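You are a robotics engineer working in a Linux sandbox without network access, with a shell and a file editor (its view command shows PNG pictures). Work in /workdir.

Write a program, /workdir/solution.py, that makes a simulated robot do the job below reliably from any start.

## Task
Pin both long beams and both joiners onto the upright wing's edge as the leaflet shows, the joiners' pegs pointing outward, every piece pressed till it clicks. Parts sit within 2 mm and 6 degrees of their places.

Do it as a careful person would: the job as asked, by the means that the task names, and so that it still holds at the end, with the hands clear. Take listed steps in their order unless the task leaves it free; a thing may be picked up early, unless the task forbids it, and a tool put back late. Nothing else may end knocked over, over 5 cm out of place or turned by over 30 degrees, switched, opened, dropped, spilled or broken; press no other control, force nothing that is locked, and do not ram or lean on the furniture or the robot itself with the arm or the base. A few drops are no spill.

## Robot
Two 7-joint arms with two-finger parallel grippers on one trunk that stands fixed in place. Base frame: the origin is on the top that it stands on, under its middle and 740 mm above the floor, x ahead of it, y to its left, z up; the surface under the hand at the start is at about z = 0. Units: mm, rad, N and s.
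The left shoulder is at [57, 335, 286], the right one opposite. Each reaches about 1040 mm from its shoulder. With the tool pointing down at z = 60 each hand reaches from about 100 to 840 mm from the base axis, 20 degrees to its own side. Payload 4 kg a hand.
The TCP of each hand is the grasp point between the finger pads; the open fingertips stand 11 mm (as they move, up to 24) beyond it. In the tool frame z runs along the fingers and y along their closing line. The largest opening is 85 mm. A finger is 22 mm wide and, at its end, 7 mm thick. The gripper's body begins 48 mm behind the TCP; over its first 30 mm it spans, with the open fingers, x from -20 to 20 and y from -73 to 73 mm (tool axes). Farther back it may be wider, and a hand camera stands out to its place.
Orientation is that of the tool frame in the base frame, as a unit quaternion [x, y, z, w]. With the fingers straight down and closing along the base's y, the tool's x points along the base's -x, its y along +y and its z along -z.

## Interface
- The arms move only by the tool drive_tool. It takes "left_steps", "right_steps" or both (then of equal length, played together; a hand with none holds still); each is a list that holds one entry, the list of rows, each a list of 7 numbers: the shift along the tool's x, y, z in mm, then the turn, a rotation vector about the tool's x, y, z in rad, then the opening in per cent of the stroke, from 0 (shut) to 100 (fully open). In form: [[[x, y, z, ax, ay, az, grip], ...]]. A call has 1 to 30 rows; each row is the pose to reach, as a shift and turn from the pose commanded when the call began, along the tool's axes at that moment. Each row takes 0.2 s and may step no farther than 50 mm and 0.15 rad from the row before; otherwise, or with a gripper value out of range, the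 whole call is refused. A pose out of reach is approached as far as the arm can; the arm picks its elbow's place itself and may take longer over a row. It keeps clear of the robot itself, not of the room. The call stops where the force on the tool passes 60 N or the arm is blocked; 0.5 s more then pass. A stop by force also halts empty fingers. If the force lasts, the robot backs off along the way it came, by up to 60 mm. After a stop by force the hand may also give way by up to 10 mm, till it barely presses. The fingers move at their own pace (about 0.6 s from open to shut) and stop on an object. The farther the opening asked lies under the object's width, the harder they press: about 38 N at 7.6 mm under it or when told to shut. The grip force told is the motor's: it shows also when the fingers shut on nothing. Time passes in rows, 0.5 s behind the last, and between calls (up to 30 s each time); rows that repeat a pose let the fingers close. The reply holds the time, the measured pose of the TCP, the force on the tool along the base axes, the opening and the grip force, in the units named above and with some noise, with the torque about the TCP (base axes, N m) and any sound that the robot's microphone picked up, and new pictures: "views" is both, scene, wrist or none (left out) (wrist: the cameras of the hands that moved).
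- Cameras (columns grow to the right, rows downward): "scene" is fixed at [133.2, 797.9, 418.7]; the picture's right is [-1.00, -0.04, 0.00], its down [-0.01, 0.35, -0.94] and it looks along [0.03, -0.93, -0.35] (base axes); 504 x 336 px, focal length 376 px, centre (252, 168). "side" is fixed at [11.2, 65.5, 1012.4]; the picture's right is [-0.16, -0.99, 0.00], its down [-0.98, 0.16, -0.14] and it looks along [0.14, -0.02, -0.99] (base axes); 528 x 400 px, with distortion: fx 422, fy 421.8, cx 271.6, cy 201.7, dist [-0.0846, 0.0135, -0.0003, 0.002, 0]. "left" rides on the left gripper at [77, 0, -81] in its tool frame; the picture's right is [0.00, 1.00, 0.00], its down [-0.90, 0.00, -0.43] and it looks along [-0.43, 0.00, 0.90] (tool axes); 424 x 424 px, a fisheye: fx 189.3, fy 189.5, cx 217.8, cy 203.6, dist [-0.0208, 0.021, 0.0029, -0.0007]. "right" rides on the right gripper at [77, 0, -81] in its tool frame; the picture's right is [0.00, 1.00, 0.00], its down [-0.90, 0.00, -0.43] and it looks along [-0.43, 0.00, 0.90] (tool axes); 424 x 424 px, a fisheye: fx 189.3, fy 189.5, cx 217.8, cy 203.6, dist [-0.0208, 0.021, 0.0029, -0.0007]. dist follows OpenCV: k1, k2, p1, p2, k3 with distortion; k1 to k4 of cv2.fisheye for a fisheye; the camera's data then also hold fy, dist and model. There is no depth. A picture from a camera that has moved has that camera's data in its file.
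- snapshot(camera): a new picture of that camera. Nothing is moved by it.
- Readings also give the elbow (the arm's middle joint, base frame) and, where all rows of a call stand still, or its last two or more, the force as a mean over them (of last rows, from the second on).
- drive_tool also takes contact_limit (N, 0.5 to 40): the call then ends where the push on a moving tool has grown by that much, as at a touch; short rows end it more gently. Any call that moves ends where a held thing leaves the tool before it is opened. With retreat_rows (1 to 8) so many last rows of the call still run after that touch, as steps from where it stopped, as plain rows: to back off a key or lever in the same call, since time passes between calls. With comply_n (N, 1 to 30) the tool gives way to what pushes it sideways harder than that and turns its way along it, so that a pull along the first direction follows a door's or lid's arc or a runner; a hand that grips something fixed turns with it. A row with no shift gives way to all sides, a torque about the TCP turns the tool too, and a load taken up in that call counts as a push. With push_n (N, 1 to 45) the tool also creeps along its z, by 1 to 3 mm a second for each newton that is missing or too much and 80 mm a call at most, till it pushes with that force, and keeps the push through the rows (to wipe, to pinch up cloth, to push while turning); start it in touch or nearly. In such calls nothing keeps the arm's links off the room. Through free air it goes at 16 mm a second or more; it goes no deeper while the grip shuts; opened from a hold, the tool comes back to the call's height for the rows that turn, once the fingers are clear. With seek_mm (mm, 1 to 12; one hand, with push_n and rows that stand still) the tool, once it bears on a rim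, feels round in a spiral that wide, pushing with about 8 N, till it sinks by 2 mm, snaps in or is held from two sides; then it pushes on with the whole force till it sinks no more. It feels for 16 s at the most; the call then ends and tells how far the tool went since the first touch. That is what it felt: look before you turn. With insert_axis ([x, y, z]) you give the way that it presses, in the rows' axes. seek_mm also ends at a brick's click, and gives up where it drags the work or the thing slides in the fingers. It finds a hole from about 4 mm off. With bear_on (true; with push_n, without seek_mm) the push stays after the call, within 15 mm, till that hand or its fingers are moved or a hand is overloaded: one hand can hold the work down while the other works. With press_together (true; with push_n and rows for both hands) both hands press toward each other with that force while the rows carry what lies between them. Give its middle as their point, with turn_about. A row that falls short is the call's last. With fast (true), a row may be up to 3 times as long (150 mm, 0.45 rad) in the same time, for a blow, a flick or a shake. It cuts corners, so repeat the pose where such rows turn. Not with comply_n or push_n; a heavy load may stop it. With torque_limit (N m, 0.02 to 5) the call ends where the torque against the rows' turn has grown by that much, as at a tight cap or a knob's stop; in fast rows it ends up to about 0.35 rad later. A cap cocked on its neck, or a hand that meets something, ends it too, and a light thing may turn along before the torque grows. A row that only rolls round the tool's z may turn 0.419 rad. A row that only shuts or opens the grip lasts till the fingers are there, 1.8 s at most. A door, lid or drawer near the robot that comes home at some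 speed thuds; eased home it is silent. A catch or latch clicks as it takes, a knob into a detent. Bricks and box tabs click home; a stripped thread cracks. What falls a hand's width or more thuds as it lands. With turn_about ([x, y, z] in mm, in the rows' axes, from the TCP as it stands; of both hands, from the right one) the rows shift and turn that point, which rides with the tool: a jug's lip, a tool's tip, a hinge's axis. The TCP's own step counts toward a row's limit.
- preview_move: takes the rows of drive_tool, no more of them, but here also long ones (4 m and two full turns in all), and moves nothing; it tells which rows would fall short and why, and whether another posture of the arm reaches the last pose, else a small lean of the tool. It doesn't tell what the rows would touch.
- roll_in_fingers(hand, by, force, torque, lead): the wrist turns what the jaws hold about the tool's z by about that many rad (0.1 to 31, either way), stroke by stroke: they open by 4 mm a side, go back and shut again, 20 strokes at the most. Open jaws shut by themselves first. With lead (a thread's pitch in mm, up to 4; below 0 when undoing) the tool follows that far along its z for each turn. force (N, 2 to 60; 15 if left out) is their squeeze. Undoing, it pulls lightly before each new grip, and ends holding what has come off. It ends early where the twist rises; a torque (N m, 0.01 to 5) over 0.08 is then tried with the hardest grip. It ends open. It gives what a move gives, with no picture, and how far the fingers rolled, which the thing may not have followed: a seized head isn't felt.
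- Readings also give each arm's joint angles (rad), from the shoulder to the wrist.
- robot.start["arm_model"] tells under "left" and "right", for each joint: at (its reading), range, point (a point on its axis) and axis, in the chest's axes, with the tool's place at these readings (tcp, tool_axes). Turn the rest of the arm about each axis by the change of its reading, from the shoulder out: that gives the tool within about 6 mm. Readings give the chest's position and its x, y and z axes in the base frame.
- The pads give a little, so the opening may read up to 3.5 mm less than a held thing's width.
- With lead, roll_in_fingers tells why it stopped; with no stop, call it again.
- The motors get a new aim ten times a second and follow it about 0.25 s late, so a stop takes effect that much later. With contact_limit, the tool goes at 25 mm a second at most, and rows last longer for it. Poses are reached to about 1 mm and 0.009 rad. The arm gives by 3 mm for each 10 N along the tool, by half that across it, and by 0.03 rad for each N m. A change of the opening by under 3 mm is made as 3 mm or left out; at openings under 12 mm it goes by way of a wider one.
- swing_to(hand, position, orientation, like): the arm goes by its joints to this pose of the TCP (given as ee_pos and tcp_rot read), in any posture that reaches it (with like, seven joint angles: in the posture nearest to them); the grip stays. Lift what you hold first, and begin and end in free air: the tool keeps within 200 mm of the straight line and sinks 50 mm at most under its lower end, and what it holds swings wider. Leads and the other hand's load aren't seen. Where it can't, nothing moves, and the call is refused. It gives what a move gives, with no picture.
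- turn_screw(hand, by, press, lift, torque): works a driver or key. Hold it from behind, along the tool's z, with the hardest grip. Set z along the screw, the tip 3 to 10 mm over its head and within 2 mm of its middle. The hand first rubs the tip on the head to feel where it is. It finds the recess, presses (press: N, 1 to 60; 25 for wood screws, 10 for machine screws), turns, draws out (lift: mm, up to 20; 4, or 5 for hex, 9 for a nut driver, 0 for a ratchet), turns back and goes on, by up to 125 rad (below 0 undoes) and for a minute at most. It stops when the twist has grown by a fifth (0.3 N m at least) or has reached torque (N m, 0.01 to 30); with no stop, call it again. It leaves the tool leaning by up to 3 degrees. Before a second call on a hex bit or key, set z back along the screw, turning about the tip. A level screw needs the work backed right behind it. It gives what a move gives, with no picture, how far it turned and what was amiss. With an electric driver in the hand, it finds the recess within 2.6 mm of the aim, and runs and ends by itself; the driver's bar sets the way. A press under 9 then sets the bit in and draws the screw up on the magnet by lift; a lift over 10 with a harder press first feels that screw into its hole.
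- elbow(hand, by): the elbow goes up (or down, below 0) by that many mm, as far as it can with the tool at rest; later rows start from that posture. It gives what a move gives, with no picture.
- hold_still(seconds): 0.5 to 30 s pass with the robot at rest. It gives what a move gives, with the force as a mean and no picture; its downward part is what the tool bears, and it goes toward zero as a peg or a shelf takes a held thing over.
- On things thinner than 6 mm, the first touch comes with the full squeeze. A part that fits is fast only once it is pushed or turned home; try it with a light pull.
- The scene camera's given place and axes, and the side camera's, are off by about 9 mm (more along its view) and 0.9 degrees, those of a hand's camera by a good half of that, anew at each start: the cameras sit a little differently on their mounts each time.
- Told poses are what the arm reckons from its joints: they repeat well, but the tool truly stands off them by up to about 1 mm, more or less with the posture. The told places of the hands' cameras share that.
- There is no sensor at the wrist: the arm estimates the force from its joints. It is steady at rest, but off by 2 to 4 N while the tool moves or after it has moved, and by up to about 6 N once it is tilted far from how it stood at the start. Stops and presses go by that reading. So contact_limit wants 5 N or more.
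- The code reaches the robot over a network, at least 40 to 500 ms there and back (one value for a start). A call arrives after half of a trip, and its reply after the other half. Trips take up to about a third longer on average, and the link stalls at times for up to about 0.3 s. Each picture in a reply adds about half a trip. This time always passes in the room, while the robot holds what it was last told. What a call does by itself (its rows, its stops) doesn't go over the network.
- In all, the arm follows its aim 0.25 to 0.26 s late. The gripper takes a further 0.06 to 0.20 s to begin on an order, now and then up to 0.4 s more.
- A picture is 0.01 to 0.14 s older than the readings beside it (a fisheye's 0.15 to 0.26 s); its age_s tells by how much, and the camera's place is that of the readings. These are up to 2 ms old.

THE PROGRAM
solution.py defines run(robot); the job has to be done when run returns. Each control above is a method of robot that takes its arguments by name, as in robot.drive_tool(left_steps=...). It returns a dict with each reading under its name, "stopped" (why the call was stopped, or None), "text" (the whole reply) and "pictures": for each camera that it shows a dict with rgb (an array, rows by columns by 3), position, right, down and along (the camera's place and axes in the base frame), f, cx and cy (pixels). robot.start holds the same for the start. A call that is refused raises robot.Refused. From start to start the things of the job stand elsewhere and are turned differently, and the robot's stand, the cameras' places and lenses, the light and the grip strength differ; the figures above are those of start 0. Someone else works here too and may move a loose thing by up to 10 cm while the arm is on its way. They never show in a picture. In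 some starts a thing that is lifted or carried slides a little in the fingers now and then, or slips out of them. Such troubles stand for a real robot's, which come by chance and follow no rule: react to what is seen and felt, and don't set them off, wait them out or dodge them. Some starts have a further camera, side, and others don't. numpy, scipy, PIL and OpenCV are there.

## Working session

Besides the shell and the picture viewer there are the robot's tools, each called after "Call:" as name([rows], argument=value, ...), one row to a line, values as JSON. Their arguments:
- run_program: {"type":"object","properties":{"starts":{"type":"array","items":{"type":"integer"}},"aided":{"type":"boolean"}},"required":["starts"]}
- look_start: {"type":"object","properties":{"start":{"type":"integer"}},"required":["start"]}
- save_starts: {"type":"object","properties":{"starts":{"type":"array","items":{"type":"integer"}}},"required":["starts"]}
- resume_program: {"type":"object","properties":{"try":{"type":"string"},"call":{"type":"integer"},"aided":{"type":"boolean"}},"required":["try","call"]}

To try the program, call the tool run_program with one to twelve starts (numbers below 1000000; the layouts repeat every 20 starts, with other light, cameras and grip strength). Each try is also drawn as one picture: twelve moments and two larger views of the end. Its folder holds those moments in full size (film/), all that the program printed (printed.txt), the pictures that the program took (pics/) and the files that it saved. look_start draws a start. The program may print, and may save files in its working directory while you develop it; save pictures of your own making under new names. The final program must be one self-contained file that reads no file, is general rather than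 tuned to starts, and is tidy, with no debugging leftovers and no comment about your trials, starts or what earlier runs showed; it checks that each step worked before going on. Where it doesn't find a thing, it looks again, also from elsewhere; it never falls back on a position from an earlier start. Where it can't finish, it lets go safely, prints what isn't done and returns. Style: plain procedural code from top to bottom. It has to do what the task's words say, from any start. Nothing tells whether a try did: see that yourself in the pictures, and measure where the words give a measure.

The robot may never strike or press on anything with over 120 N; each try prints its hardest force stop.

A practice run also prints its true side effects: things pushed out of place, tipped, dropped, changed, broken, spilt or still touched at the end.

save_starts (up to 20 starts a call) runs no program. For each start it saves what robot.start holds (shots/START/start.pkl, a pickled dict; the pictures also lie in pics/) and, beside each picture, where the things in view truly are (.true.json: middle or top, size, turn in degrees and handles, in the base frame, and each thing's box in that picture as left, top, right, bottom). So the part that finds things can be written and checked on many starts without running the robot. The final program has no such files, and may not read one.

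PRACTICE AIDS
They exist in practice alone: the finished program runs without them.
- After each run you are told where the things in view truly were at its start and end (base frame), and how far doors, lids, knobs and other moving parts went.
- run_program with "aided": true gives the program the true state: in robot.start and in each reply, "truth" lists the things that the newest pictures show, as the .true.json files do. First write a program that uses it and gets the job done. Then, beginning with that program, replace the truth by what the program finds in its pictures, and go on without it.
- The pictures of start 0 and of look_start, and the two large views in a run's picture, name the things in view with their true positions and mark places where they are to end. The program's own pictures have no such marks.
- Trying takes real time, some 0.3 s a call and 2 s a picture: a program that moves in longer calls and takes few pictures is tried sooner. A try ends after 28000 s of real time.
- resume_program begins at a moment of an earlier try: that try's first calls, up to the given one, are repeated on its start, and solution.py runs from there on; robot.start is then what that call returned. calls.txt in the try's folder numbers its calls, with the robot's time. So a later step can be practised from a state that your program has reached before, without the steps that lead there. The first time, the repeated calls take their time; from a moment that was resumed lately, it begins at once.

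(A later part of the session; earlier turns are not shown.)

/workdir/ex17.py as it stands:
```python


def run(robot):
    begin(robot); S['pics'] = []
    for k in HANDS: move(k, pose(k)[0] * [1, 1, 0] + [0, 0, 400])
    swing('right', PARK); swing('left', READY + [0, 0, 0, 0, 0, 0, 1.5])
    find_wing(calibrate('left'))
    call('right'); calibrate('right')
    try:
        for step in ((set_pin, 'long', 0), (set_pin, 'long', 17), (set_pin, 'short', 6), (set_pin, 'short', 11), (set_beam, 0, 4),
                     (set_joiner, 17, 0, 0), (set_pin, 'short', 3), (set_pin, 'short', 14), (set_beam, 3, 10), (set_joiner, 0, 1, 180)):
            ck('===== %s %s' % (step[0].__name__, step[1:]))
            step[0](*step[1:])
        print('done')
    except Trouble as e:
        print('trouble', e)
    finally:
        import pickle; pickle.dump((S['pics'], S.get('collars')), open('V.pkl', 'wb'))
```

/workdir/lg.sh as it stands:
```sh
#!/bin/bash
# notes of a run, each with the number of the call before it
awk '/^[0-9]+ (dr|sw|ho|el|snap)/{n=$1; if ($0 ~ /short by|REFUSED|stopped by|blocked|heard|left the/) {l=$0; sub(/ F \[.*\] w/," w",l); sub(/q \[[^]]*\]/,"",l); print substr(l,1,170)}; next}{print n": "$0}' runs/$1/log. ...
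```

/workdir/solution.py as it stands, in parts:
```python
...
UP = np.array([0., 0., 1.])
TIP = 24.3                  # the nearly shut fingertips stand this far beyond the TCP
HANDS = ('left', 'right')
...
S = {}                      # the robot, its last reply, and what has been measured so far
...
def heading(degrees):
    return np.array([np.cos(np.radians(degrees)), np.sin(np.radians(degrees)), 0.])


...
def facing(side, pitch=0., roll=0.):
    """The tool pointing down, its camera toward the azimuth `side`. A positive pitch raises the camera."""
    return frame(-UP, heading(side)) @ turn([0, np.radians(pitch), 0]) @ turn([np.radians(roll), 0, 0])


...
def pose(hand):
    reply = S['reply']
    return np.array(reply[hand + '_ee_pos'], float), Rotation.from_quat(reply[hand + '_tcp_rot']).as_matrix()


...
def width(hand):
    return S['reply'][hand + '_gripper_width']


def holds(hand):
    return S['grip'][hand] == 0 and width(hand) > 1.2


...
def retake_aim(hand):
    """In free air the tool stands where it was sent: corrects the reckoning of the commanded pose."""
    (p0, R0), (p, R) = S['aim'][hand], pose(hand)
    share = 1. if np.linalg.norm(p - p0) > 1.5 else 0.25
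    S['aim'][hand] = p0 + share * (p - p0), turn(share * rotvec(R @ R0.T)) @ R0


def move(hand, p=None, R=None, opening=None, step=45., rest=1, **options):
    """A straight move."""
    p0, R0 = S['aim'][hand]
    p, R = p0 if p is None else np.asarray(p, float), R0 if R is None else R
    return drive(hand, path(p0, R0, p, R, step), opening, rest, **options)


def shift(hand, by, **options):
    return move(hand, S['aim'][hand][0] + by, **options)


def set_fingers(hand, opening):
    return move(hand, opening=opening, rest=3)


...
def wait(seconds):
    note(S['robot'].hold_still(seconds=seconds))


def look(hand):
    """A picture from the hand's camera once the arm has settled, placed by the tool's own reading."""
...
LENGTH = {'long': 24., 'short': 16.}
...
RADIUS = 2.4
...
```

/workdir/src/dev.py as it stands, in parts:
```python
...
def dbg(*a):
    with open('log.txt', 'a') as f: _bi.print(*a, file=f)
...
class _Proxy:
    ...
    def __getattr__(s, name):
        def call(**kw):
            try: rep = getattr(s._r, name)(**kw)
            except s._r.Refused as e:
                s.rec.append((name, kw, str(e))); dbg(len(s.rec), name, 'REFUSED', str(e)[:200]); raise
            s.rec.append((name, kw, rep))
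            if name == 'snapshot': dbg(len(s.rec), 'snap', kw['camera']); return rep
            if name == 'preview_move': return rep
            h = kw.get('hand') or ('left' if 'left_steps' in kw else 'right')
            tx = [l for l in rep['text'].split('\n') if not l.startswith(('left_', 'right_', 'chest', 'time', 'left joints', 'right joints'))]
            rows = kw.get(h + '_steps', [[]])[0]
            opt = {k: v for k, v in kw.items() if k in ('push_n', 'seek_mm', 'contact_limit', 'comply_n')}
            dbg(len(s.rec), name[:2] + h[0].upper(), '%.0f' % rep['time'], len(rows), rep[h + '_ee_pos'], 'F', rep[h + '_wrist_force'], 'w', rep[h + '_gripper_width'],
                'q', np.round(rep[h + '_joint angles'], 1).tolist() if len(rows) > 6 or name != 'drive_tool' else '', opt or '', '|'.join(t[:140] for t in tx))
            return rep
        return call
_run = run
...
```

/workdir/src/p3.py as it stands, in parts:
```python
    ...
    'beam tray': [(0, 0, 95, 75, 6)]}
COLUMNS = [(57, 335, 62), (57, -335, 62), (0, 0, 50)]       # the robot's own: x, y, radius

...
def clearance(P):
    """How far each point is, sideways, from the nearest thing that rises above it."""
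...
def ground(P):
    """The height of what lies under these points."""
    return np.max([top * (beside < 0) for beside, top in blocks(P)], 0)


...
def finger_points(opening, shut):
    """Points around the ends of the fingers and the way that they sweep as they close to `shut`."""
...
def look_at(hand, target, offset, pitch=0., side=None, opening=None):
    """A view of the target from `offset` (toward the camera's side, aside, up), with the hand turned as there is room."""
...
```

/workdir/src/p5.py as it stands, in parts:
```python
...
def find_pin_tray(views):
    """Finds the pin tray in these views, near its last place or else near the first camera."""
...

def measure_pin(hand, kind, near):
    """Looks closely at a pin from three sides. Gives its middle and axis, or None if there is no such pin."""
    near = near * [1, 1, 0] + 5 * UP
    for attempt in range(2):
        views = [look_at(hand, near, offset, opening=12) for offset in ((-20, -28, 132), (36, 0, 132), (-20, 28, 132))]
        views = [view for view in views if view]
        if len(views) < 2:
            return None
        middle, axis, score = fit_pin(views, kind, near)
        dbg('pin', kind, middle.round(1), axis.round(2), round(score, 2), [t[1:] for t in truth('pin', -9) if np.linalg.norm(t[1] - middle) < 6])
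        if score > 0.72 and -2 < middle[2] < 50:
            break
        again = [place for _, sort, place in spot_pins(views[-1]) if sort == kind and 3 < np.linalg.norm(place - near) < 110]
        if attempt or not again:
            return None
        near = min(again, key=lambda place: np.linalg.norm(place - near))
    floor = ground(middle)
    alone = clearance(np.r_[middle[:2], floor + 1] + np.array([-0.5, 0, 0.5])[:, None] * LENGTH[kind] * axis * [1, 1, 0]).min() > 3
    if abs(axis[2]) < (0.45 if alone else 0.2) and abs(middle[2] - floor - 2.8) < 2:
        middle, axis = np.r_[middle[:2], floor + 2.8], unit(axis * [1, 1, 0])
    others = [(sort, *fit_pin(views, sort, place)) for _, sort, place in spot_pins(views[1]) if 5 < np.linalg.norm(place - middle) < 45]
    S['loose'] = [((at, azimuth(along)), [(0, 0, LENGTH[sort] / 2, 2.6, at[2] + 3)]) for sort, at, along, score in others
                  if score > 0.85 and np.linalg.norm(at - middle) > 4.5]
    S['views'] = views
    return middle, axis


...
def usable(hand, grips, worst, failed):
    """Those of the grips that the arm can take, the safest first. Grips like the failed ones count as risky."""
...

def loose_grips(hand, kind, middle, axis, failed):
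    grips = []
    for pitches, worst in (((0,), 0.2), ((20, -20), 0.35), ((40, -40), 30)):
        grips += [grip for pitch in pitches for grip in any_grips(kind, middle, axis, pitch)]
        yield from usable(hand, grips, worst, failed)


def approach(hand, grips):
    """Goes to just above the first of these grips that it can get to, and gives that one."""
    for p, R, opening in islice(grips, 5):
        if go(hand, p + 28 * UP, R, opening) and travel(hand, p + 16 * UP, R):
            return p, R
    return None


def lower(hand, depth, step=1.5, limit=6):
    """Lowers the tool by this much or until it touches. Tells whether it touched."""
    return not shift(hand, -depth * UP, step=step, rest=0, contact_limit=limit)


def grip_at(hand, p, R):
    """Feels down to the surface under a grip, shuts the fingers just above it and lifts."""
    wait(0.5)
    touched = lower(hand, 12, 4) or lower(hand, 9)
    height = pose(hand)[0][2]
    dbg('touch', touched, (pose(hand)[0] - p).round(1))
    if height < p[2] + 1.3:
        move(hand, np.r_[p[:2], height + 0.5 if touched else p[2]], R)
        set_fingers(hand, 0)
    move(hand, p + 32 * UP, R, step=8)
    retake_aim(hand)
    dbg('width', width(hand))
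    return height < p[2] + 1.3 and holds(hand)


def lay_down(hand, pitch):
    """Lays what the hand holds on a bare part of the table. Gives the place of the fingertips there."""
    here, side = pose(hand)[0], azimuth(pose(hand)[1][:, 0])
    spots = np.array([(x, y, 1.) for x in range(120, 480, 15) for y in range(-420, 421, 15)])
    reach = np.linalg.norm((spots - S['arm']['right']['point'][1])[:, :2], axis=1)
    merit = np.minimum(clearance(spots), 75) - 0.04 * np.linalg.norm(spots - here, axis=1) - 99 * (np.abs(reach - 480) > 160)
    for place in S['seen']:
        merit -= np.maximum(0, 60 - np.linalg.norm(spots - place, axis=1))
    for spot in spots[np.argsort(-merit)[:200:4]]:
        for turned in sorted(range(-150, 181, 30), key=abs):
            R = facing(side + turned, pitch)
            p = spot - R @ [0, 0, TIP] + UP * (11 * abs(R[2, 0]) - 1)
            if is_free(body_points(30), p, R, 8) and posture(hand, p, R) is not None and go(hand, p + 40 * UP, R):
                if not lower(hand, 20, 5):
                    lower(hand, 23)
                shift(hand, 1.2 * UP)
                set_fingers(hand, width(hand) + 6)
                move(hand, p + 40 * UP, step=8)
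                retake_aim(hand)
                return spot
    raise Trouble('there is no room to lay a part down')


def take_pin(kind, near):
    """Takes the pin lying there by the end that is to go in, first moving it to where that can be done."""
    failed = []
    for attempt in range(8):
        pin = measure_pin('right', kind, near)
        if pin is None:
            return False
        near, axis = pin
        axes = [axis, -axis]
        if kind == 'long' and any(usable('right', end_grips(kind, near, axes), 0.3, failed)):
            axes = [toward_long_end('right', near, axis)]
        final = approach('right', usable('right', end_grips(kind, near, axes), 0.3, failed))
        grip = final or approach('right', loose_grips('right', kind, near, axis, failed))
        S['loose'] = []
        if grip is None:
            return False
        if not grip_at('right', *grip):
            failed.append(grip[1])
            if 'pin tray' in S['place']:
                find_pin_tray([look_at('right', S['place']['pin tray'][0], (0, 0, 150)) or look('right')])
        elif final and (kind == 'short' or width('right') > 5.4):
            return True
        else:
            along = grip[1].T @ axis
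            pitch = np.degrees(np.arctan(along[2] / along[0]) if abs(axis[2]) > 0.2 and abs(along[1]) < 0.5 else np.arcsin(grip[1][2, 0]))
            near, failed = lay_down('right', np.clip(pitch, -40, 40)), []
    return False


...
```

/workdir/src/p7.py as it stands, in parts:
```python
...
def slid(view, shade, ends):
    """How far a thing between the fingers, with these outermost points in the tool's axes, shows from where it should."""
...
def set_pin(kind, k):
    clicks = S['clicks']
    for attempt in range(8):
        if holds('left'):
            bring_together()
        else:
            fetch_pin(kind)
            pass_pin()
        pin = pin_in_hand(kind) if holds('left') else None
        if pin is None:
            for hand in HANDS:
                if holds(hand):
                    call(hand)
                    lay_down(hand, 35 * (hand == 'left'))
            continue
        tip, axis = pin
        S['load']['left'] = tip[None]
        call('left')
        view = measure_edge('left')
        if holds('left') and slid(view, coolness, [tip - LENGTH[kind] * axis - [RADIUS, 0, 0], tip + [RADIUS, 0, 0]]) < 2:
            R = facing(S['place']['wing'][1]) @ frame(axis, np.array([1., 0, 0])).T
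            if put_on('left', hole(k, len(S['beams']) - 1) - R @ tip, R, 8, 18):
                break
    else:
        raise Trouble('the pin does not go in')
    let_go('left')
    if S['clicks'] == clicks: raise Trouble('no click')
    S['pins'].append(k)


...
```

View /workdir/tmp/a.png

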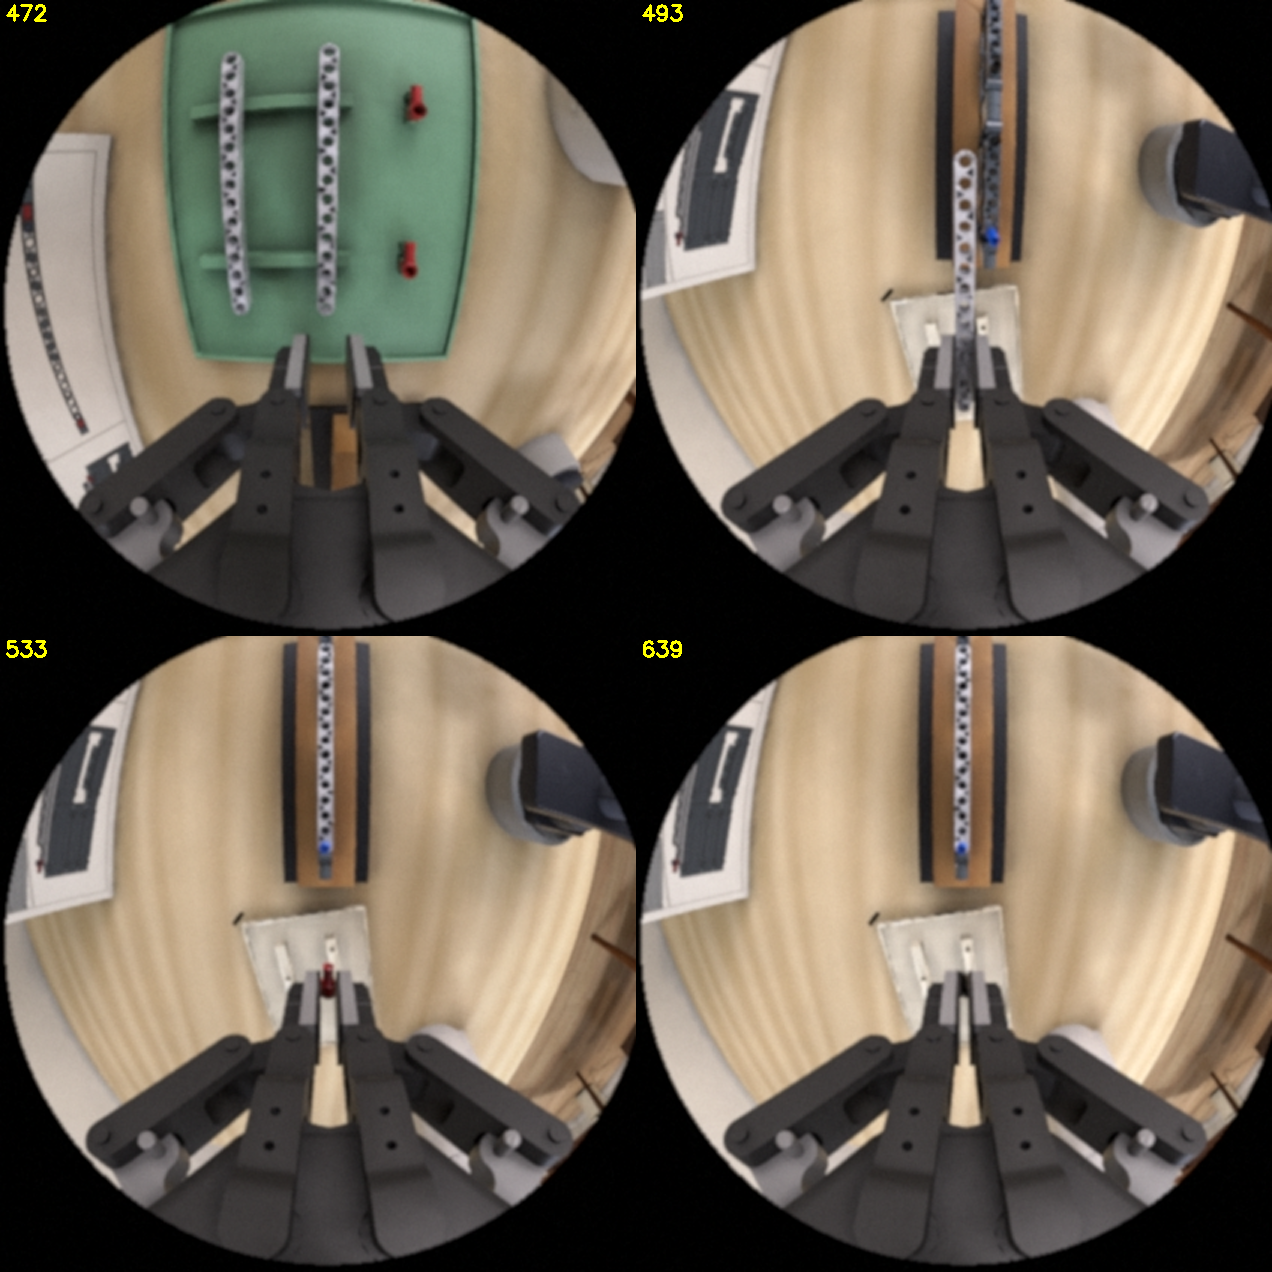

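```bash
cd /workdir && python - <<'E'
def sub(f,a,b):
    s=open(f).read(); assert s.count(a)==1,(f,a,s.count(a)); open(f,'w').write(s.replace(a,b))
sub('src/p3.py',"COLUMNS = [","AROUND_TRAY = [(0, 82, 130, 25, 9), (0, -82, 130, 25, 9), (107, 0, 25, 100, 9), (-107, 0, 25, 100, 9)]\nCOLUMNS = [")
sub('src/p5.py',"""    alone = clearance(np.r_[middle[:2], floor + 1] + np.array([-0.5, 0, 0.5])[:, None] * LENGTH[kind] * axis * [1, 1, 0]).min() > 3
    if abs(axis[2]) < (0.45 if alone else 0.2) and abs(middle[2] - floor - 2.8) < 2:
""","""    gap = clearance(footprint(kind, middle, axis)).min()
    if abs(axis[2]) < (0.45 if gap > 3 else 0.3 if gap > -0.7 else 0.13) and abs(middle[2] - floor - 2.8) < 2.5:
""")
sub('src/p5.py',"""    S['views'] = views
""","""    if floor == 5:      # in the tray: keeps the fingers from reaching over its rim
        S['loose'].append((S['place']['pin tray'], AROUND_TRAY))
""")
sub('src/p5.py','''def measure_pin(''','''def footprint(kind, middle, axis):
    """Points under a pin, just above what it lies on."""
    return np.r_[middle[:2], ground(middle) + 1] + np.linspace(-0.5, 0.5, 13)[:, None] * LENGTH[kind] * axis * [1, 1, 0]


def measure_pin(''')
sub('src/p5.py','''def loose_grips(hand, kind, middle, axis, failed):
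    grips = []
    for pitches, worst in (((0,), 0.2), ((20, -20), 0.35), ((40, -40), 30)):
''','''def loose_grips(hand, kind, middle, axis, failed, allowed):
    grips = []
    for pitches, worst in (((0,), 0.2), ((20, -20), 0.35), ((40, -40), allowed)):
''')
s=open('src/p5.py').read()
a=s.index('def grip_at('); b=s.index('def lay_down(')
s=s[:a]+'''def feel_down(hand):
    """From 16 mm above where a surface should be, down to it. Tells whether the hand touched."""
    wait(0.5)
    return lower(hand, 12, 4) or lower(hand, 9)


def grip_at(hand, kind, p, R):
    """Feels down to the surface under a grip, shuts the fingers just above it, and lifts if they hold a pin alone."""
    touched = feel_down(hand)
    height = pose(hand)[0][2]
    dbg('touch', touched, (pose(hand)[0] - p).round(1))
    if height < p[2] + 1.3:
        move(hand, np.r_[p[:2], height + 0.5 if touched else p[2]], R)
        set_fingers(hand, 0)
        if not (3.8 < width(hand) < 7.2 or 10.6 < width(hand) < LENGTH[kind] + 1.5):
            dbg('odd width', width(hand))
            set_fingers(hand, width(hand) + 4)
    move(hand, p + 32 * UP, R, step=8)
    retake_aim(hand)
    dbg('width', width(hand))
    return holds(hand)


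def roll_out(hand, kind, middle, axis):
    """Rolls a cornered pin toward open ground under the shut fingertips."""
    under, grips = footprint(kind, middle, axis), []
    merit = lambda way: sum(min(clearance(under + far * way).min(), 11) for far in (3, 6, 10))
    for side in range(0, 360, 15):
        R = facing(side)
        for back in (5, 0, -4):
            p = middle - back * heading(side) + (TIP + 2.6) * UP
            gap = min(clearance(p + far * heading(side) + finger_points(0, 0) @ R.T).min() for far in (0, 9, 18))
            risk = np.exp(-gap / 0.6) + (33 - merit(heading(side))) / 20 - back / 40
            grips += [(risk, p, R, 0.), (risk, p, facing(side + 180), 0.)]
    grip = approach(hand, usable(hand, grips, 3, []))
    if grip and feel_down(hand):
        p, R = grip
        way = max((R[:, 0], -R[:, 0]), key=merit)
        start = np.r_[p[:2], pose(hand)[0][2] - 0.9]
        dbg('roll', way.round(2), (start - p).round(1))
        move(hand, start)
        move(hand, start + way * (18 - max(0, (p - middle) @ way) * 2), step=2)
    if grip:
        shift(hand, 30 * UP, step=4)
        retake_aim(hand)
    return grip is not None


'''+s[b:]
open('src/p5.py','w').write(s)
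sub('src/p5.py',"""    merit = np.minimum(clearance(spots), 75) - 0.04 * np.linalg.norm(spots - here, axis=1) - 99 * (np.abs(reach - 480) > 160)
""","""    merit = np.minimum(np.minimum(clearance(spots), clearance(spots + 85 * UP) - 60), 60)
    merit -= 0.04 * np.linalg.norm(spots - here, axis=1) + 99 * (np.abs(reach - 480) > 160)
""")
sub('src/p5.py',"""                retake_aim(hand)
                return spot
""","""                retake_aim(hand)
                S['seen'].append(spot)
                return spot
""")
sub('src/p5.py',"""        grip = final or approach('right', loose_grips('right', kind, near, axis, failed))
        S['loose'] = []
        if grip is None:
            return False
        if not grip_at('right', *grip):
            failed.append(grip[1])
            if 'pin tray' in S['place']:
                find_pin_tray([look_at('right', S['place']['pin tray'][0], (0, 0, 150)) or look('right')])
        elif final""","""        grip = final or approach('right', loose_grips('right', kind, near, axis, failed, 30 if rolled else 0.9))
        rolled = grip is None and not rolled and roll_out('right', kind, near, axis)
        S['loose'] = []
        if grip is None or not grip_at('right', kind, *grip):
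            failed = failed + [grip[1]] if grip else []
            if 'pin tray' in S['place']:
                find_pin_tray([look_at('right', S['place']['pin tray'][0], (0, 0, 150)) or look('right')])
        elif final""")
sub('src/p5.py',"""    failed = []
    for attempt in range(8):""","""    failed, rolled = [], False
    for attempt in range(9):""")
sub('src/dev.py',"""            if name == 'snapshot': dbg(len(s.rec), 'snap', kw['camera']); return rep
""","""            if name == 'snapshot':
                dbg(len(s.rec), 'snap', kw['camera'])
                for h in HANDS:
                    p, R = pose(h)
                    for t in rep.get('truth', []):
                        d = R.T @ (t['centre'] - p)
                        if holds(h) and np.linalg.norm(d - [0, 0, TIP]) < (40 if 'beam' in t['name'] else 20) and t['size'][0] < 125:
                            dbg('held', h[0], t['name'], d.round(1), t['yaw'], t['tilt'])
                return rep
""")
sub('src/p7.py',"""if holds('left') and slid(view, coolness, [tip - LENGTH[kind] * axis - [RADIUS, 0, 0], tip + [RADIUS, 0, 0]]) < 2:""","""if holds('left'):""")
E
cat src/p[0-7].py ex17.py src/dev.py > solution.py; python -c "import solution"
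```

```text
(no output)
```

Call:
run_program(starts=[1,3,4,5,6,7,8,9], aided=true)

```text
start 1: the program ran to its end; ended at 1418 s after 885 calls; force stops 0; side effects: none; picture: runs/032_start1/film.png
truly, at the start (base frame, mm): long pin middle [210.0, 135.0, 3.0], turned -106.0 degrees; long pin middle [266.0, 277.0, 8.0], turned 49.0 degrees; short pin middle [141.0, 212.0, 3.0], turned -73.0 degrees; long beam middle [226.0, -271.0, 16.0], turned -97.0 degrees; long beam middle [266.0, -275.0, 16.0], turned -97.0 degrees; joiner middle [193.0, -233.0, 16.0], turned -96.0 degrees; joiner middle [186.0, -303.0, 16.0], turned -96.0 degrees; wing leaflet middle [490.0, 32.0, 133.0], turned -73.0 degrees; beam tray middle [229.0, -271.0, 7.0], turned -96.0 degrees; upright wing middle [200.0, -10.0, 58.0], turned -90.0 degrees; pin tray middle [220.0, 230.0, 10.0], turned -90.0 degrees; slotted holder middle [200.0, -10.0, 19.0], turned -90.0 degrees
truly, at the end (base frame, mm): long pin middle [200.0, -74.0, 106.0], turned 165.0 degrees; long pin middle [200.0, 62.0, 105.0], turned 18.0 degrees; short pin middle [200.0, -50.0, 110.0], turned -150.0 degrees; long beam middle [200.0, -18.0, 114.0], turned -90.0 degrees; long beam middle [200.0, 6.0, 106.0], turned -90.0 degrees; joiner middle [200.0, 66.0, 114.0], turned 88.0 degrees; joiner middle [200.0, -79.0, 106.0], turned -89.0 degrees; upright wing middle [200.0, -10.0, 58.0], turned -90.0 degrees; slotted holder middle [200.0, -10.0, 19.0], turned -90.0 degrees; pin tray middle [224.0, 236.0, 10.0], turned -90.0 degrees; wing leaflet middle [490.0, 32.0, 133.0], turned -73.0 degrees; beam tray middle [229.0, -271.0, 7.0], turned -96.0 degrees
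done

start 3: the program ran to its end; ended at 1708 s after 1082 calls; force stops 0; side effects: none; picture: runs/032_start3/film.png
truly, at the start (base frame, mm): long pin middle [248.0, 108.0, 8.0], turned -67.0 degrees; long pin middle [223.0, 205.0, 8.0], turned -21.0 degrees; short pin middle [206.0, 228.0, 3.0], turned 143.0 degrees; short pin middle [273.0, 121.0, 8.0], turned -18.0 degrees; short pin middle [223.0, 108.0, 8.0], turned 68.0 degrees; short pin middle [317.0, 149.0, 8.0], turned -92.0 degrees; long beam middle [275.0, -307.0, 16.0], turned -93.0 degrees; long beam middle [315.0, -309.0, 16.0], turned -93.0 degrees; joiner middle [240.0, -271.0, 16.0], turned -93.0 degrees; joiner middle [237.0, -341.0, 16.0], turned -93.0 degrees; wing leaflet middle [534.0, 0.0, 133.0], turned -73.0 degrees; upright wing middle [250.0, -60.0, 58.0], turned -90.0 degrees; pin tray middle [270.0, 180.0, 10.0], turned -90.0 degrees; beam tray middle [279.0, -307.0, 7.0], turned -93.0 degrees; slotted holder middle [250.0, -60.0, 19.0], turned -90.0 degrees
truly, at the end (base frame, mm): long pin middle [250.0, -124.0, 106.0], turned -41.0 degrees; long pin middle [250.0, 12.0, 106.0], turned 108.0 degrees; short pin middle [250.0, -100.0, 110.0], turned -14.0 degrees; long beam middle [250.0, -68.0, 114.0], turned -90.0 degrees; long beam middle [250.0, -44.0, 106.0], turned -90.0 degrees; joiner middle [250.0, 16.0, 114.0], turned 90.0 degrees; joiner middle [250.0, -128.0, 106.0], turned -89.0 degrees; upright wing middle [250.0, -60.0, 58.0], turned -90.0 degrees; slotted holder middle [250.0, -60.0, 19.0], turned -90.0 degrees; pin tray middle [297.0, 214.0, 10.0], turned -82.0 degrees; wing leaflet middle [534.0, 0.0, 133.0], turned -73.0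 degrees; beam tray middle [279.0, -307.0, 7.0], turned -93.0 degrees
done

start 4: the program ran to its end; ended at 2139 s after 1484 calls; force stops 0; side effects: none; picture: runs/032_start4/film.png
truly, at the start (base frame, mm): long pin middle [310.0, 265.0, 8.0], turned 7.0 degrees; long pin middle [225.0, 359.0, 8.0], turned -50.0 degrees; long beam middle [276.0, -160.0, 16.0], turned -90.0 degrees; long beam middle [316.0, -160.0, 16.0], turned -90.0 degrees; joiner middle [240.0, -126.0, 16.0], turned -90.0 degrees; joiner middle [240.0, -196.0, 16.0], turned -90.0 degrees; wing leaflet middle [561.0, 43.0, 133.0], turned -79.0 degrees; upright wing middle [250.0, 90.0, 58.0], turned -90.0 degrees; slotted holder middle [250.0, 90.0, 19.0], turned -90.0 degrees; beam tray middle [280.0, -160.0, 7.0], turned -90.0 degrees; pin tray middle [262.0, 326.0, 10.0], turned -93.0 degrees
truly, at the end (base frame, mm): long pin middle [250.0, 26.0, 105.0], turned 9.0 degrees; long pin middle [250.0, 162.0, 106.0], turned -161.0 degrees; short pin middle [250.0, 114.0, 102.0], turned -42.0 degrees; short pin middle [250.0, 74.0, 102.0], turned 12.0 degrees; short pin middle [250.0, 138.0, 110.0], turned 10.0 degrees; long beam middle [272.0, -155.0, 16.0], turned -90.0 degrees; long beam middle [250.0, 106.0, 106.0], turned -90.0 degrees; joiner middle [250.0, 22.0, 106.0], turned -89.0 degrees; beam tray middle [275.0, -155.0, 7.0], turned -90.0 degrees; pin tray middle [286.0, 433.0, 10.0], turned -103.0 degrees; upright wing middle [250.0, 90.0, 58.0], turned -90.0 degrees; slotted holder middle [250.0, 90.0, 19.0], turned -90.0 degrees
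trouble no short pin is to be found

start 5: the program ran to its end; ended at 1614 s after 855 calls; force stops 0; side effects: none; picture: runs/032_start5/film.png
truly, at the start (base frame, mm): long pin middle [149.0, 219.0, 3.0], turned 166.0 degrees; long pin middle [265.0, 202.0, 8.0], turned 3.0 degrees; short pin middle [178.0, 243.0, 8.0], turned -176.0 degrees; short pin middle [298.0, 187.0, 3.0], turned -112.0 degrees; short pin middle [149.0, 141.0, 3.0], turned 180.0 degrees; short pin middle [152.0, 270.0, 3.0], turned 69.0 degrees; long beam middle [224.0, -339.0, 16.0], turned -100.0 degrees; long beam middle [264.0, -346.0, 16.0], turned -100.0 degrees; joiner middle [194.0, -300.0, 16.0], turned -99.0 degrees; joiner middle [182.0, -369.0, 16.0], turned -99.0 degrees; wing leaflet middle [527.0, -59.0, 133.0], turned -88.0 degrees; pin tray middle [221.0, 193.0, 10.0], turned -91.0 degrees; upright wing middle [200.0, -60.0, 58.0], turned -90.0 degrees; beam tray middle [228.0, -340.0, 7.0], turned -99.0 degrees; slotted holder middle [200.0, -60.0, 19.0], turned -90.0 degrees
truly, at the end (base frame, mm): long pin middle [200.0, -125.0, 106.0], turned 42.0 degrees; short pin middle [200.0, -100.0, 110.0], turned -12.0 degrees; long beam middle [200.0, -44.0, 106.0], turned -90.0 degrees; long beam middle [200.0, -68.0, 114.0], turned -90.0 degrees; joiner middle [200.0, 16.0, 114.0], turned 90.0 degrees; joiner middle [200.0, -129.0, 106.0], turned -89.0 degrees; upright wing middle [200.0, -60.0, 58.0], turned -90.0 degrees; slotted holder middle [200.0, -60.0, 19.0], turned -90.0 degrees; pin tray middle [221.0, 192.0, 10.0], turned -91.0 degrees; wing leaflet middle [527.0, -59.0, 133.0], turned -88.0 degrees; beam tray middle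 [228.0, -340.0, 7.0], turned -99.0 degrees
done

start 6: the program ran to its end; ended at 1282 s after 817 calls; force stops 0; side effects: none; picture: runs/032_start6/film.png
truly, at the start (base frame, mm): long pin middle [364.0, 314.0, 3.0], turned 156.0 degrees; long pin middle [222.0, 184.0, 3.0], turned -79.0 degrees; long beam middle [277.0, -210.0, 16.0], turned -90.0 degrees; long beam middle [317.0, -210.0, 16.0], turned -90.0 degrees; joiner middle [240.0, -176.0, 16.0], turned -90.0 degrees; joiner middle [240.0, -246.0, 16.0], turned -90.0 degrees; wing leaflet middle [547.0, -11.0, 133.0], turned -86.0 degrees; pin tray middle [270.0, 280.0, 10.0], turned -90.0 degrees; upright wing middle [250.0, 40.0, 58.0], turned -90.0 degrees; slotted holder middle [250.0, 40.0, 19.0], turned -90.0 degrees; beam tray middle [280.0, -210.0, 7.0], turned -90.0 degrees
truly, at the end (base frame, mm): long pin middle [250.0, 112.0, 106.0], turned -171.0 degrees; long pin middle [250.0, -24.0, 106.0], turned 19.0 degrees; short pin middle [250.0, 0.0, 110.0], turned 82.0 degrees; long beam middle [250.0, 56.0, 106.0], turned -90.0 degrees; long beam middle [250.0, 32.0, 114.0], turned -90.0 degrees; joiner middle [250.0, 117.0, 114.0], turned 90.0 degrees; joiner middle [250.0, -28.0, 106.0], turned -90.0 degrees; upright wing middle [250.0, 40.0, 58.0], turned -90.0 degrees; slotted holder middle [250.0, 40.0, 19.0], turned -90.0 degrees; pin tray middle [270.0, 281.0, 9.0], turned -90.0 degrees; wing leaflet middle [547.0, -11.0, 133.0], turned -86.0 degrees; beam tray middle [280.0, -210.0, 7.0], turned -90.0 degrees
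done

start 7: the program ran to its end; ended at 1462 s after 919 calls; force stops 0; side effects: wing beam0 is still touched; picture: runs/032_start7/film.png
truly, at the start (base frame, mm): long pin middle [265.0, 322.0, 8.0], turned -25.0 degrees; long pin middle [260.0, 276.0, 8.0], turned 108.0 degrees; short pin middle [152.0, 361.0, 3.0], turned -68.0 degrees; long beam middle [227.0, -210.0, 16.0], turned -90.0 degrees; long beam middle [267.0, -210.0, 16.0], turned -90.0 degrees; joiner middle [190.0, -176.0, 16.0], turned -90.0 degrees; joiner middle [190.0, -246.0, 16.0], turned -90.0 degrees; wing leaflet middle [516.0, 39.0, 133.0], turned -85.0 degrees; upright wing middle [200.0, 40.0, 58.0], turned -90.0 degrees; slotted holder middle [200.0, 40.0, 19.0], turned -90.0 degrees
truly, at the end (base frame, mm): long pin middle [200.0, -23.0, 106.0], turned 108.0 degrees; short pin middle [200.0, 65.0, 102.0], turned 11.0 degrees; short pin middle [200.0, 24.0, 102.0], turned 48.0 degrees; short pin middle [152.0, 361.0, 3.0], turned -68.0 degrees; long beam middle [208.0, 135.0, 153.0], turned -90.0 degrees; long beam middle [267.0, -210.0, 16.0], turned -90.0 degrees; upright wing middle [200.0, 40.0, 58.0], turned -90.0 degrees; slotted holder middle [200.0, 40.0, 19.0], turned -90.0 degrees; pin tray middle [228.0, 291.0, 10.0], turned -88.0 degrees; wing leaflet middle [516.0, 39.0, 133.0], turned -85.0 degrees; beam tray middle [230.0, -210.0, 7.0], turned -90.0 degrees
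trouble the edge of the wing is not where it was

start 8: the program ran to its end; ended at 1757 s after 1008 calls; force stops 0; side effects: none; picture: runs/032_start8/film.png
truly, at the start (base frame, mm): long pin middle [273.0, 269.0, 8.0], turned 106.0 degrees; long pin middle [318.0, 343.0, 10.0], turned -125.0 degrees; short pin middle [177.0, 153.0, 3.0], turned -153.0 degrees; long beam middle [277.0, -210.0, 16.0], turned -90.0 degrees; long beam middle [317.0, -210.0, 16.0], turned -90.0 degrees; joiner middle [240.0, -176.0, 16.0], turned -90.0 degrees; joiner middle [240.0, -246.0, 16.0], turned -90.0 degrees; wing leaflet middle [509.0, 165.0, 133.0], turned -88.0 degrees; upright wing middle [250.0, 40.0, 58.0], turned -90.0 degrees; pin tray middle [275.0, 283.0, 10.0], turned -82.0 degrees; slotted holder middle [250.0, 40.0, 19.0], turned -90.0 degrees; beam tray middle [280.0, -210.0, 7.0], turned -90.0 degrees
truly, at the end (base frame, mm): long pin middle [250.0, -24.0, 106.0], turned 90.0 degrees; long pin middle [250.0, 112.0, 106.0], turned 103.0 degrees; short pin middle [250.0, 0.0, 110.0], turned -15.0 degrees; long beam middle [250.0, 56.0, 106.0], turned -90.0 degrees; long beam middle [250.0, 32.0, 114.0], turned -90.0 degrees; joiner middle [250.0, 116.0, 114.0], turned 90.0 degrees; joiner middle [250.0, -28.0, 106.0], turned -90.0 degrees; upright wing middle [250.0, 40.0, 58.0], turned -90.0 degrees; slotted holder middle [250.0, 40.0, 19.0], turned -90.0 degrees; pin tray middle [275.0, 284.0, 10.0], turned -82.0 degrees; wing leaflet middle [509.0, 165.0, 133.0], turned -88.0 degrees; beam tray middle [280.0, -210.0, 7.0], turned -90.0 degrees
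done

start 9: the program ran to its end; ended at 423 s after 215 calls; force stops 0; side effects: none; picture: runs/032_start9/film.png
truly, at the start (base frame, mm): long pin middle [289.0, 287.0, 3.0], turned 52.0 degrees; long pin middle [203.0, 274.0, 3.0], turned 146.0 degrees; short pin middle [222.0, 219.0, 8.0], turned -110.0 degrees; short pin middle [245.0, 89.0, 3.0], turned 133.0 degrees; short pin middle [273.0, 241.0, 8.0], turned 138.0 degrees; long beam middle [277.0, -310.0, 16.0], turned -90.0 degrees; long beam middle [317.0, -310.0, 16.0], turned -90.0 degrees; joiner middle [240.0, -276.0, 16.0], turned -90.0 degrees; wing leaflet middle [515.0, -104.0, 133.0], turned -101.0 degrees; upright wing middle [250.0, -60.0, 58.0], turned -90.0 degrees; slotted holder middle [250.0, -60.0, 19.0], turned -90.0 degrees; pin tray middle [270.0, 180.0, 10.0], turned -90.0 degrees; beam tray middle [280.0, -310.0, 7.0], turned -90.0 degrees
truly, at the end (base frame, mm): long pin middle [391.0, 320.0, 3.0], turned -24.0 degrees; long pin middle [248.0, 12.0, 106.0], turned 160.0 degrees; short pin middle [273.0, 241.0, 8.0], turned 138.0 degrees; long beam middle [277.0, -310.0, 16.0], turned -90.0 degrees; long beam middle [317.0, -310.0, 16.0], turned -90.0 degrees; upright wing middle [246.0, -52.0, 58.0], turned -92.0 degrees; slotted holder middle [246.0, -52.0, 19.0], turned -92.0 degrees; pin tray middle [270.0, 180.0, 10.0], turned -90.0 degrees; wing leaflet middle [515.0, -104.0, 133.0], turned -101.0 degrees; beam tray middle [280.0, -310.0, 7.0], turned -90.0 degrees
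trouble no click
```

```bash
cd /workdir; echo == 9; ./lg.sh 032_start9 | cut -c1-170; echo == 7; ./lg.sh 032_start7 | tail -22 | cut -c1-170
```

```text
== 9
38: wing [249.68019037 -55.25060922 102. ] -90 0.742444
67: CK ===== set_pin ('long',0) 67
70: tray (array([270.1408983 ,180.34655086,19. ]),(-90.2)) 0.8455317
79: pin long [289.7 286.8 2.5] [-0.77 0.64 0.05] 0.98 [([289,287,3],52,93)]
79: grip risk 0.00 side -40 pitch 0 open 12 [282. 293.2 24.7]
82: collar 0.204 53
85: collar 0.374 52
85: grip risk 0.00 side -40 pitch 0 open 12 [282. 293.2 24.7]
91: touch True [0.3 0.1 0. ]
93: odd width 0
95: width 4
98: tray (array([269.9408983 ,180.54655086,19. ]),(-90.2)) 0.85606074
107: pin long [306.3 280.1 -47.3] [-0.23 -0.04 0.97] 0 []
116: pin long [203.2 274.2 1.7] [0.71 0.7 0.05] 0.98 [([203,274,3],146,93)]
116: grip risk 0.36 side 105 pitch 0 open 29 [202.7 276.1 24.7]
121: touch True [ 0.1 0.2 -0.7]
124: width 6.5
139: pin long [150. 175.8 1.5] [-0.25 0.96 -0.11] 0.98 [([149,175,3],-154,93)]
139: grip risk 0.00 side 104 pitch 0 open 12 [152.5 166.1 24.7]
143: collar -0.094 52
146 drR 275 10 [107.7,244.9,51.6] w 12.8 the right upper arm leant on something,up to 41 N|stops so far: 1|stopped in row 10 (right hand): the arm was blocked (upper
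151: collar -0.229 53
154: collar -0.455 53
154: grip risk 0.00 side 104 pitch 0 open 12 [152.5 166.1 24.7]
160: touch True [ 1. 0.1 -0.3]
163: width 6.5
169: held r long pin [ 9.1 0. 19.3] 93 54
173: meet True [-1. -0.1 4.9]
175: both 4.9 5.9
181: held l long pin [ 0.4 0.9 26.3] 94 52
184: held l long pin [ 0.9 1.5 26.1] 94 52
184: in hand [0.4 0.4] 0.89 [13.1 -0.6] 0 0.97 4.9
193: held l long pin [ 0.6 -1.2 25.8] 146 1
196: held l long pin [ 0.9 -0.6 26.1] 161 1
196: edge [-4.8 0.6 0. ] [244.9 -54.6 102. ] -91.4 0.46
202: down (0,0) False 0 [ 0.2 -0.8 0.6] [-0.1 -0.5 1.7] 4.9
212: pushed -8 [ 0.8 -1.4 0.2] [-0.3 2. 20. ] 4.9
215: ## trouble no click
== 7
848: held r short pin [ 9.6 -0.5 20.4] -32 132
852: meet True [ 0. -0.5 2.8]
854: both 4.7 5.9
860: held l short pin [ 0.8 -0.6 25.4] -30 129
863: held l short pin [ 1. 0.3 25.7] -30 129
863: in hand [-3. 1.4] 0.69 [12.7 -1.8] 0 0.96 4.7
871: held l short pin [ 1.5 -0.2 25.2] 48 178
874: held l short pin [ 1.8 0.1 25.7] 48 178
874: edge [0.1 0.1 0. ] [199.8 44.8 102. ] -89.8 0.71
880: down (0,0) False -0.1 [-0.2 -0.5 0.1] [0.9 1.3 1. ] 4.7
889 drL 1421 2 [200.7,25.4,127.5] w 4.7 q heard: snap
889: pushed -7.3 [ 0.8 -1.2 -3.5] [-0.6 1.6 11.6] 4.7
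892: CK ===== set_beam (0,4) 892
895: rough [ 226.8 -209.7 20. ] -90 0.67
898: beam [ 226.5 -209.5 20. ] -90.4 0.79 [(B[227,-210,16],-90,0)]
905: width 7.1
910: held l long beam [24.6 0.1 23.6] -90 2
913: held l long beam [23.9 0.6 23.6] -90 2
916: held l long beam [24. 0.5 23.1] -90 2
919: held l long beam [24.3 -0.1 23.5] -90 2
919: edge [-0.4 0. 0. ] [199.4 44.8 102. ] -89.8 0.28
919: ## trouble the edge of the wing is not where it was
```

```bash
cd /workdir && for s in 1 3 4 5 6 7 8; do echo == $s; ./lg.sh 032_start$s | grep "roll\|odd\|tray\|left the\|thud\|CK" | cut -c1-150 | awk '/tray/{printf "%s %s %s; ", $1,$3,$5; next}{print}' | sed 's/(array(//g; s/CK ===== //; s/\(\.[0-9]\)[0-9]*/\1/g' ; done
```

```text
== 1
67: set_pin ('long',0) 67
70: [219.2,229.8,19. 0.8; 166: set_pin ('long',17) 166
173: [223.0,235.3,19. 0.8; 277: set_pin ('short',6) 277
284: [223.3,235.3,19. 0.8; 350: set_pin ('short',11) 350
357: [223.0,235.3,19. 0.8; 545: set_beam (0,4) 545
626: set_joiner (17,0,0) 626
665: set_pin ('short',3) 665
733: set_pin ('short',14) 733
740: [223.2,235.3,19. 0.8; 804: set_beam (3,10) 804
849: set_joiner (0,1,180) 849
== 3
67: set_pin ('long',0) 67
70: [269.8,179.6,19. 0.8; 168: set_pin ('long',17) 168
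191: roll [0. 1. 0.] [ 0. 0. -1.4]
197: [269.7 ]),(-92.2)); 219: [269.4 ]),(-92)); 233: roll [0. 1. 0.] [ 0. 0. -1.6]
239: [269.5,208.4 ]),(-93.6)); 347: set_pin ('short',6) 347
444: set_pin ('short',11) 444
451: [270.0,208.1 ]),(-93.1)); 556: set_beam (0,4) 556
599: set_joiner (17,0,0) 599
639: set_pin ('short',3) 639
646: [270.3,208.1 ]),(-93.1)); 736: set_pin ('short',14) 736
757: roll [ 0.9 -0.2 0. ] [ 0. 0. -0.9]
763: [278.9,208.8 ]),(-88.8)); 784: [278.7,209.1 ]),(-88.8)); 800: odd width 0
805: [278.7,208.9 ]),(-88.8)); 819: roll [ 0.9 -0.2 0. ] [ 0. 0. -0.8]
825: [286.9,211.6 ]),(-84.6)); 846: [287.1,211.6 ]),(-84.6)); 860: roll [0. 1. 0.] [ 0. 0. -1.]
866: [286.9,212.3 ]),(-84.9)); 882: odd width 0
887: [288.1,213.5 ]),(-84.9)); 901: roll [ 0.8 -0.5 0. ] [ 0. 0. -0.7]
907: [295.4,213.0 ]),(-81.7)); 996: set_beam (3,10) 996
1043: set_joiner (0,1,180) 1043
== 4
67: set_pin ('long',0) 67
70: [261.9,325.7,19. 0.8; 84: roll [-1. 0. -0.] [ 0. 0. -0.7]
90: [260.4,324.0,19. 0.9; 186: set_pin ('long',17) 186
193: [260.9,324.3,19. 0.8; 303: set_pin ('short',6) 303
310: [260.2,322.3,19. 0.8; 401: set_pin ('short',11) 401
409: [260.4,322.5,19. 0.8; 499: set_beam (0,4) 499
542: set_joiner (17,0,0) 542
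585: set_pin ('short',3) 585
608: roll [0. 1. 0.] [ 0. 0. -0.7]
614: [262.1,337.6,19. 0.8; 643: odd width 9.9
648: [262.8,337.6,19. 0.8; 668: roll [-0.2 0.9 0. ] [ 0. 0. -1.]
674: [263.7,350.4,19. 0.8; 714: roll [0.5 0.8 0. ] [ 0. 0. -0.9]
720: [269.4,362.9,19. 0.9; 747: [269.2,363.7,19. 0.9; 761: roll [-0.2 0.9 -0. ] [ 0. 0. -0.8]
767: [269.6,376.3,19. 0.8; 792: odd width 9.9
797: [267.1,375.0,19. 0.9; 811: roll [0.2 0.9 0. ] [ 0. 0. -1.]
817: [272.0,387.1,19. 0.8; 853: roll [ 0. 1. -0.] [ 0. 0. -1.]
859: [274.5,399.8,19. 0.8; 884: odd width 9.9
889: [274.3,399.1,19. 0.9; 903: roll [0.2 0.9 0. ] [ 0. 0. -0.9]
909: [279.8,411.6,19. 0.8; 944: roll [0.5 0.8 0. ] [ 0. 0. -0.9]
950: [286.0,424.3,19. 0.8; 988: [286.0,424.3,19. 0.3; 1004: odd width 10.3
1008: [286.0,423.3,19. 0.9; 1025: [286.0,422.8,19. 0.7; 1041: odd width 9.9
1045: [286.0,421.5,19. 0.9; 1059: roll [-0.2 0.9 -0. ] [ 0. 0. -0.8]
1064: [286.0,421.5,19. 0.3; 1090: [285.9,432.3,19. 0.8; 1101: [285.9,432.3,19. 0.3; 1112: [285.9,432.3,19. 0.3; 1123: [285.9,432.3,19. 0.3; 1191: set_pin ('short',14) 1191
1210: [285.9,432.3,19. 0.3; 1221: [285.9,432.3,19. 0.3; 1232: [285.9,432.3,19. 0.3; 1243: [285.9,432.3,19. 0.3; 1254: [285.9,432.3,19. 0.4; 1265: [285.9,432.3,19. 0.3; 1276: [285.9,432.3,19. 0.3; 1287: [285.9,432.3,19. 0.3; 1298: [285.9,432.3,19. 0.3; 1345: [285.9,432.3,19. 0.3; 1356: [285.9,432.3,19. 0.3; 1367: [285.9,432.3,19. 0.3; 1378: [285.9,432.3,19. 0.3; 1389: [285.9,432.3,19. 0.3; 1400: [285.9,432.3,19. 0.3; 1411: [285.9,432.3,19. 0.3; 1422: [285.9,432.3,19. 0.3; 1433: [285.9,432.3,19. 0.3; == 5
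67: set_pin ('long',0) 67
70: [222.0,193.5,19. 0.7; 179: set_pin ('long',17) 179
187: [222.0,193.3,19. 0.8; 301: set_pin ('short',6) 301
308: [222.2,193.1,19. 0.8; 397: set_pin ('short',11) 397
404: [222.4,192.9,19. 0.8; 494: set_beam (0,4) 494
540: set_joiner (17,0,0) 540
579: set_pin ('short',3) 579
587: [222.2,192.9,19. 0.8; 656: set_pin ('short',14) 656
663: [222.4,193.2,19. 0.8; 771: set_beam (3,10) 771
817: set_joiner (0,1,180) 817
== 6
67: set_pin ('long',0) 67
70: [269.1,279.0 ]),(-90)); 147: set_pin ('long',17) 147
154: [269.1,279.3 ]),(-90)); 261: set_pin ('short',6) 261
358: set_pin ('short',11) 358
453: set_beam (0,4) 453
500: set_joiner (17,0,0) 500
536: set_pin ('short',3) 536
543: [269.3,278.8 ]),(-90)); 632: set_pin ('short',14) 632
639: [269.0,279.0 ]),(-90)); 736: set_beam (3,10) 736
783: set_joiner (0,1,180) 783
== 7
68: set_pin ('long',0) 68
71: [219.4,272.7,19. 0.8; 88 drR 161 6 [263,321.9,61.4] w 0 q stopped in row 6 (right hand): the held thing left the tool; the commanded pose is now the measured one
91: [219.9,275.2,19. 0.8; 105: roll [0. 1. 0.] [ 0. 0. -0.8]
111: [224.1,285.2,19. 0.8; 203: set_pin ('long',17) 203
211: [224.1,285.4,19. 0.8; 225: roll [1. 0. 0.] [ 0. 0. -0.9]
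231: [228.3,287.7,19. 0.8; 328: set_pin ('short',6) 328
335: [227.5,289.9,19. 0.8; 422: set_pin ('short',11) 422
429: [227.5,289.9,19. 0.8; 441: [227.7,289.9,19. 0.8; 453: [227.7,289.7,19. 0.8; 465: [227.5,289.9,19. 0.8; 477: [227.5,289.7,19. 0.8; 489: [227.7,289.9,19. 0.8; 501: [227.5,289.7,19. 0.8; 513: [227.5,289.9,19. 0.8; 525: [227.7,289.9,19. 0.8; 537: [227.7,289.7,19. 0.8; 605 drL 1017 21 [234.7,151.1,165.7] w 0 heard: thud|stopped in row 5 (left hand): the held thing left the tool; the commanded pose is now the measured
636: [228.0,290.4,19. 0.8; 645: [228.2,290.7,19. 0.8; 654: [228.0,290.5,19. 0.8; 663: [227.8,290.5,19. 0.9; 672: [228.0,290.5,19. 0.8; 681: [227.8,290.3,19. 0.8; 690: [228.0,290.3,19. 0.9; 699: [227.8,290.5,19. 0.8; 708: [227.8,290.3,19. 0.8; 723: [228.0,290.1,19. 0.8; 735: [227.8,290.3,19. 0.8; 747: [227.8,290.0,19. 0.8; 759: [227.6,290.3,19. 0.8; 771: [227.8,290.5,19. 0.8; 783: [227.6,290.3,19. 0.8; 795: [227.8,290.3,19. 0.8; 807: [227.6,290.3,19. 0.8; 819: [227.6,290.1,19. 0.8; 892: set_beam (0,4) 892
== 8
68: set_pin ('long',0) 68
71: [274.5,283.0 ]),(-81.6)); 197: set_pin ('long',17) 197
218: roll [0. 1. 0.] [ 0. 0. -1.4]
224: [275.5,283.3 ]),(-81.8)); 327: set_pin ('short',6) 327
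429: set_pin ('short',11) 429
531: set_beam (0,4) 531
576: set_joiner (17,0,0) 576
613: set_pin ('short',3) 613
620: [275.2,283.5 ]),(-81.6)); 686: set_pin ('short',14) 686
709: [275.2,284.0 ]),(-81.6)); 722: [274.7,283.3 ]),(-81.8)); 736: [274.4,283.1 ]),(-81.5)); 750: [274.9,283.4 ]),(-81.8)); 764: [274.7,283.1 ]),(-81.8)); 778: [274.5,283.4 ]),(-81.6)); 792: [274.7,283.4 ]),(-81.8)); 806: [274.5,283.1 ]),(-81.6)); 820: [274.8,283.1 ]),(-81.6)); 837: [275.3,282.9 ]),(-81.6)); 851: [275.0,283.1 ]),(-81.6)); 926: set_beam (3,10) 926
970: set_joiner (0,1,180) 970
```

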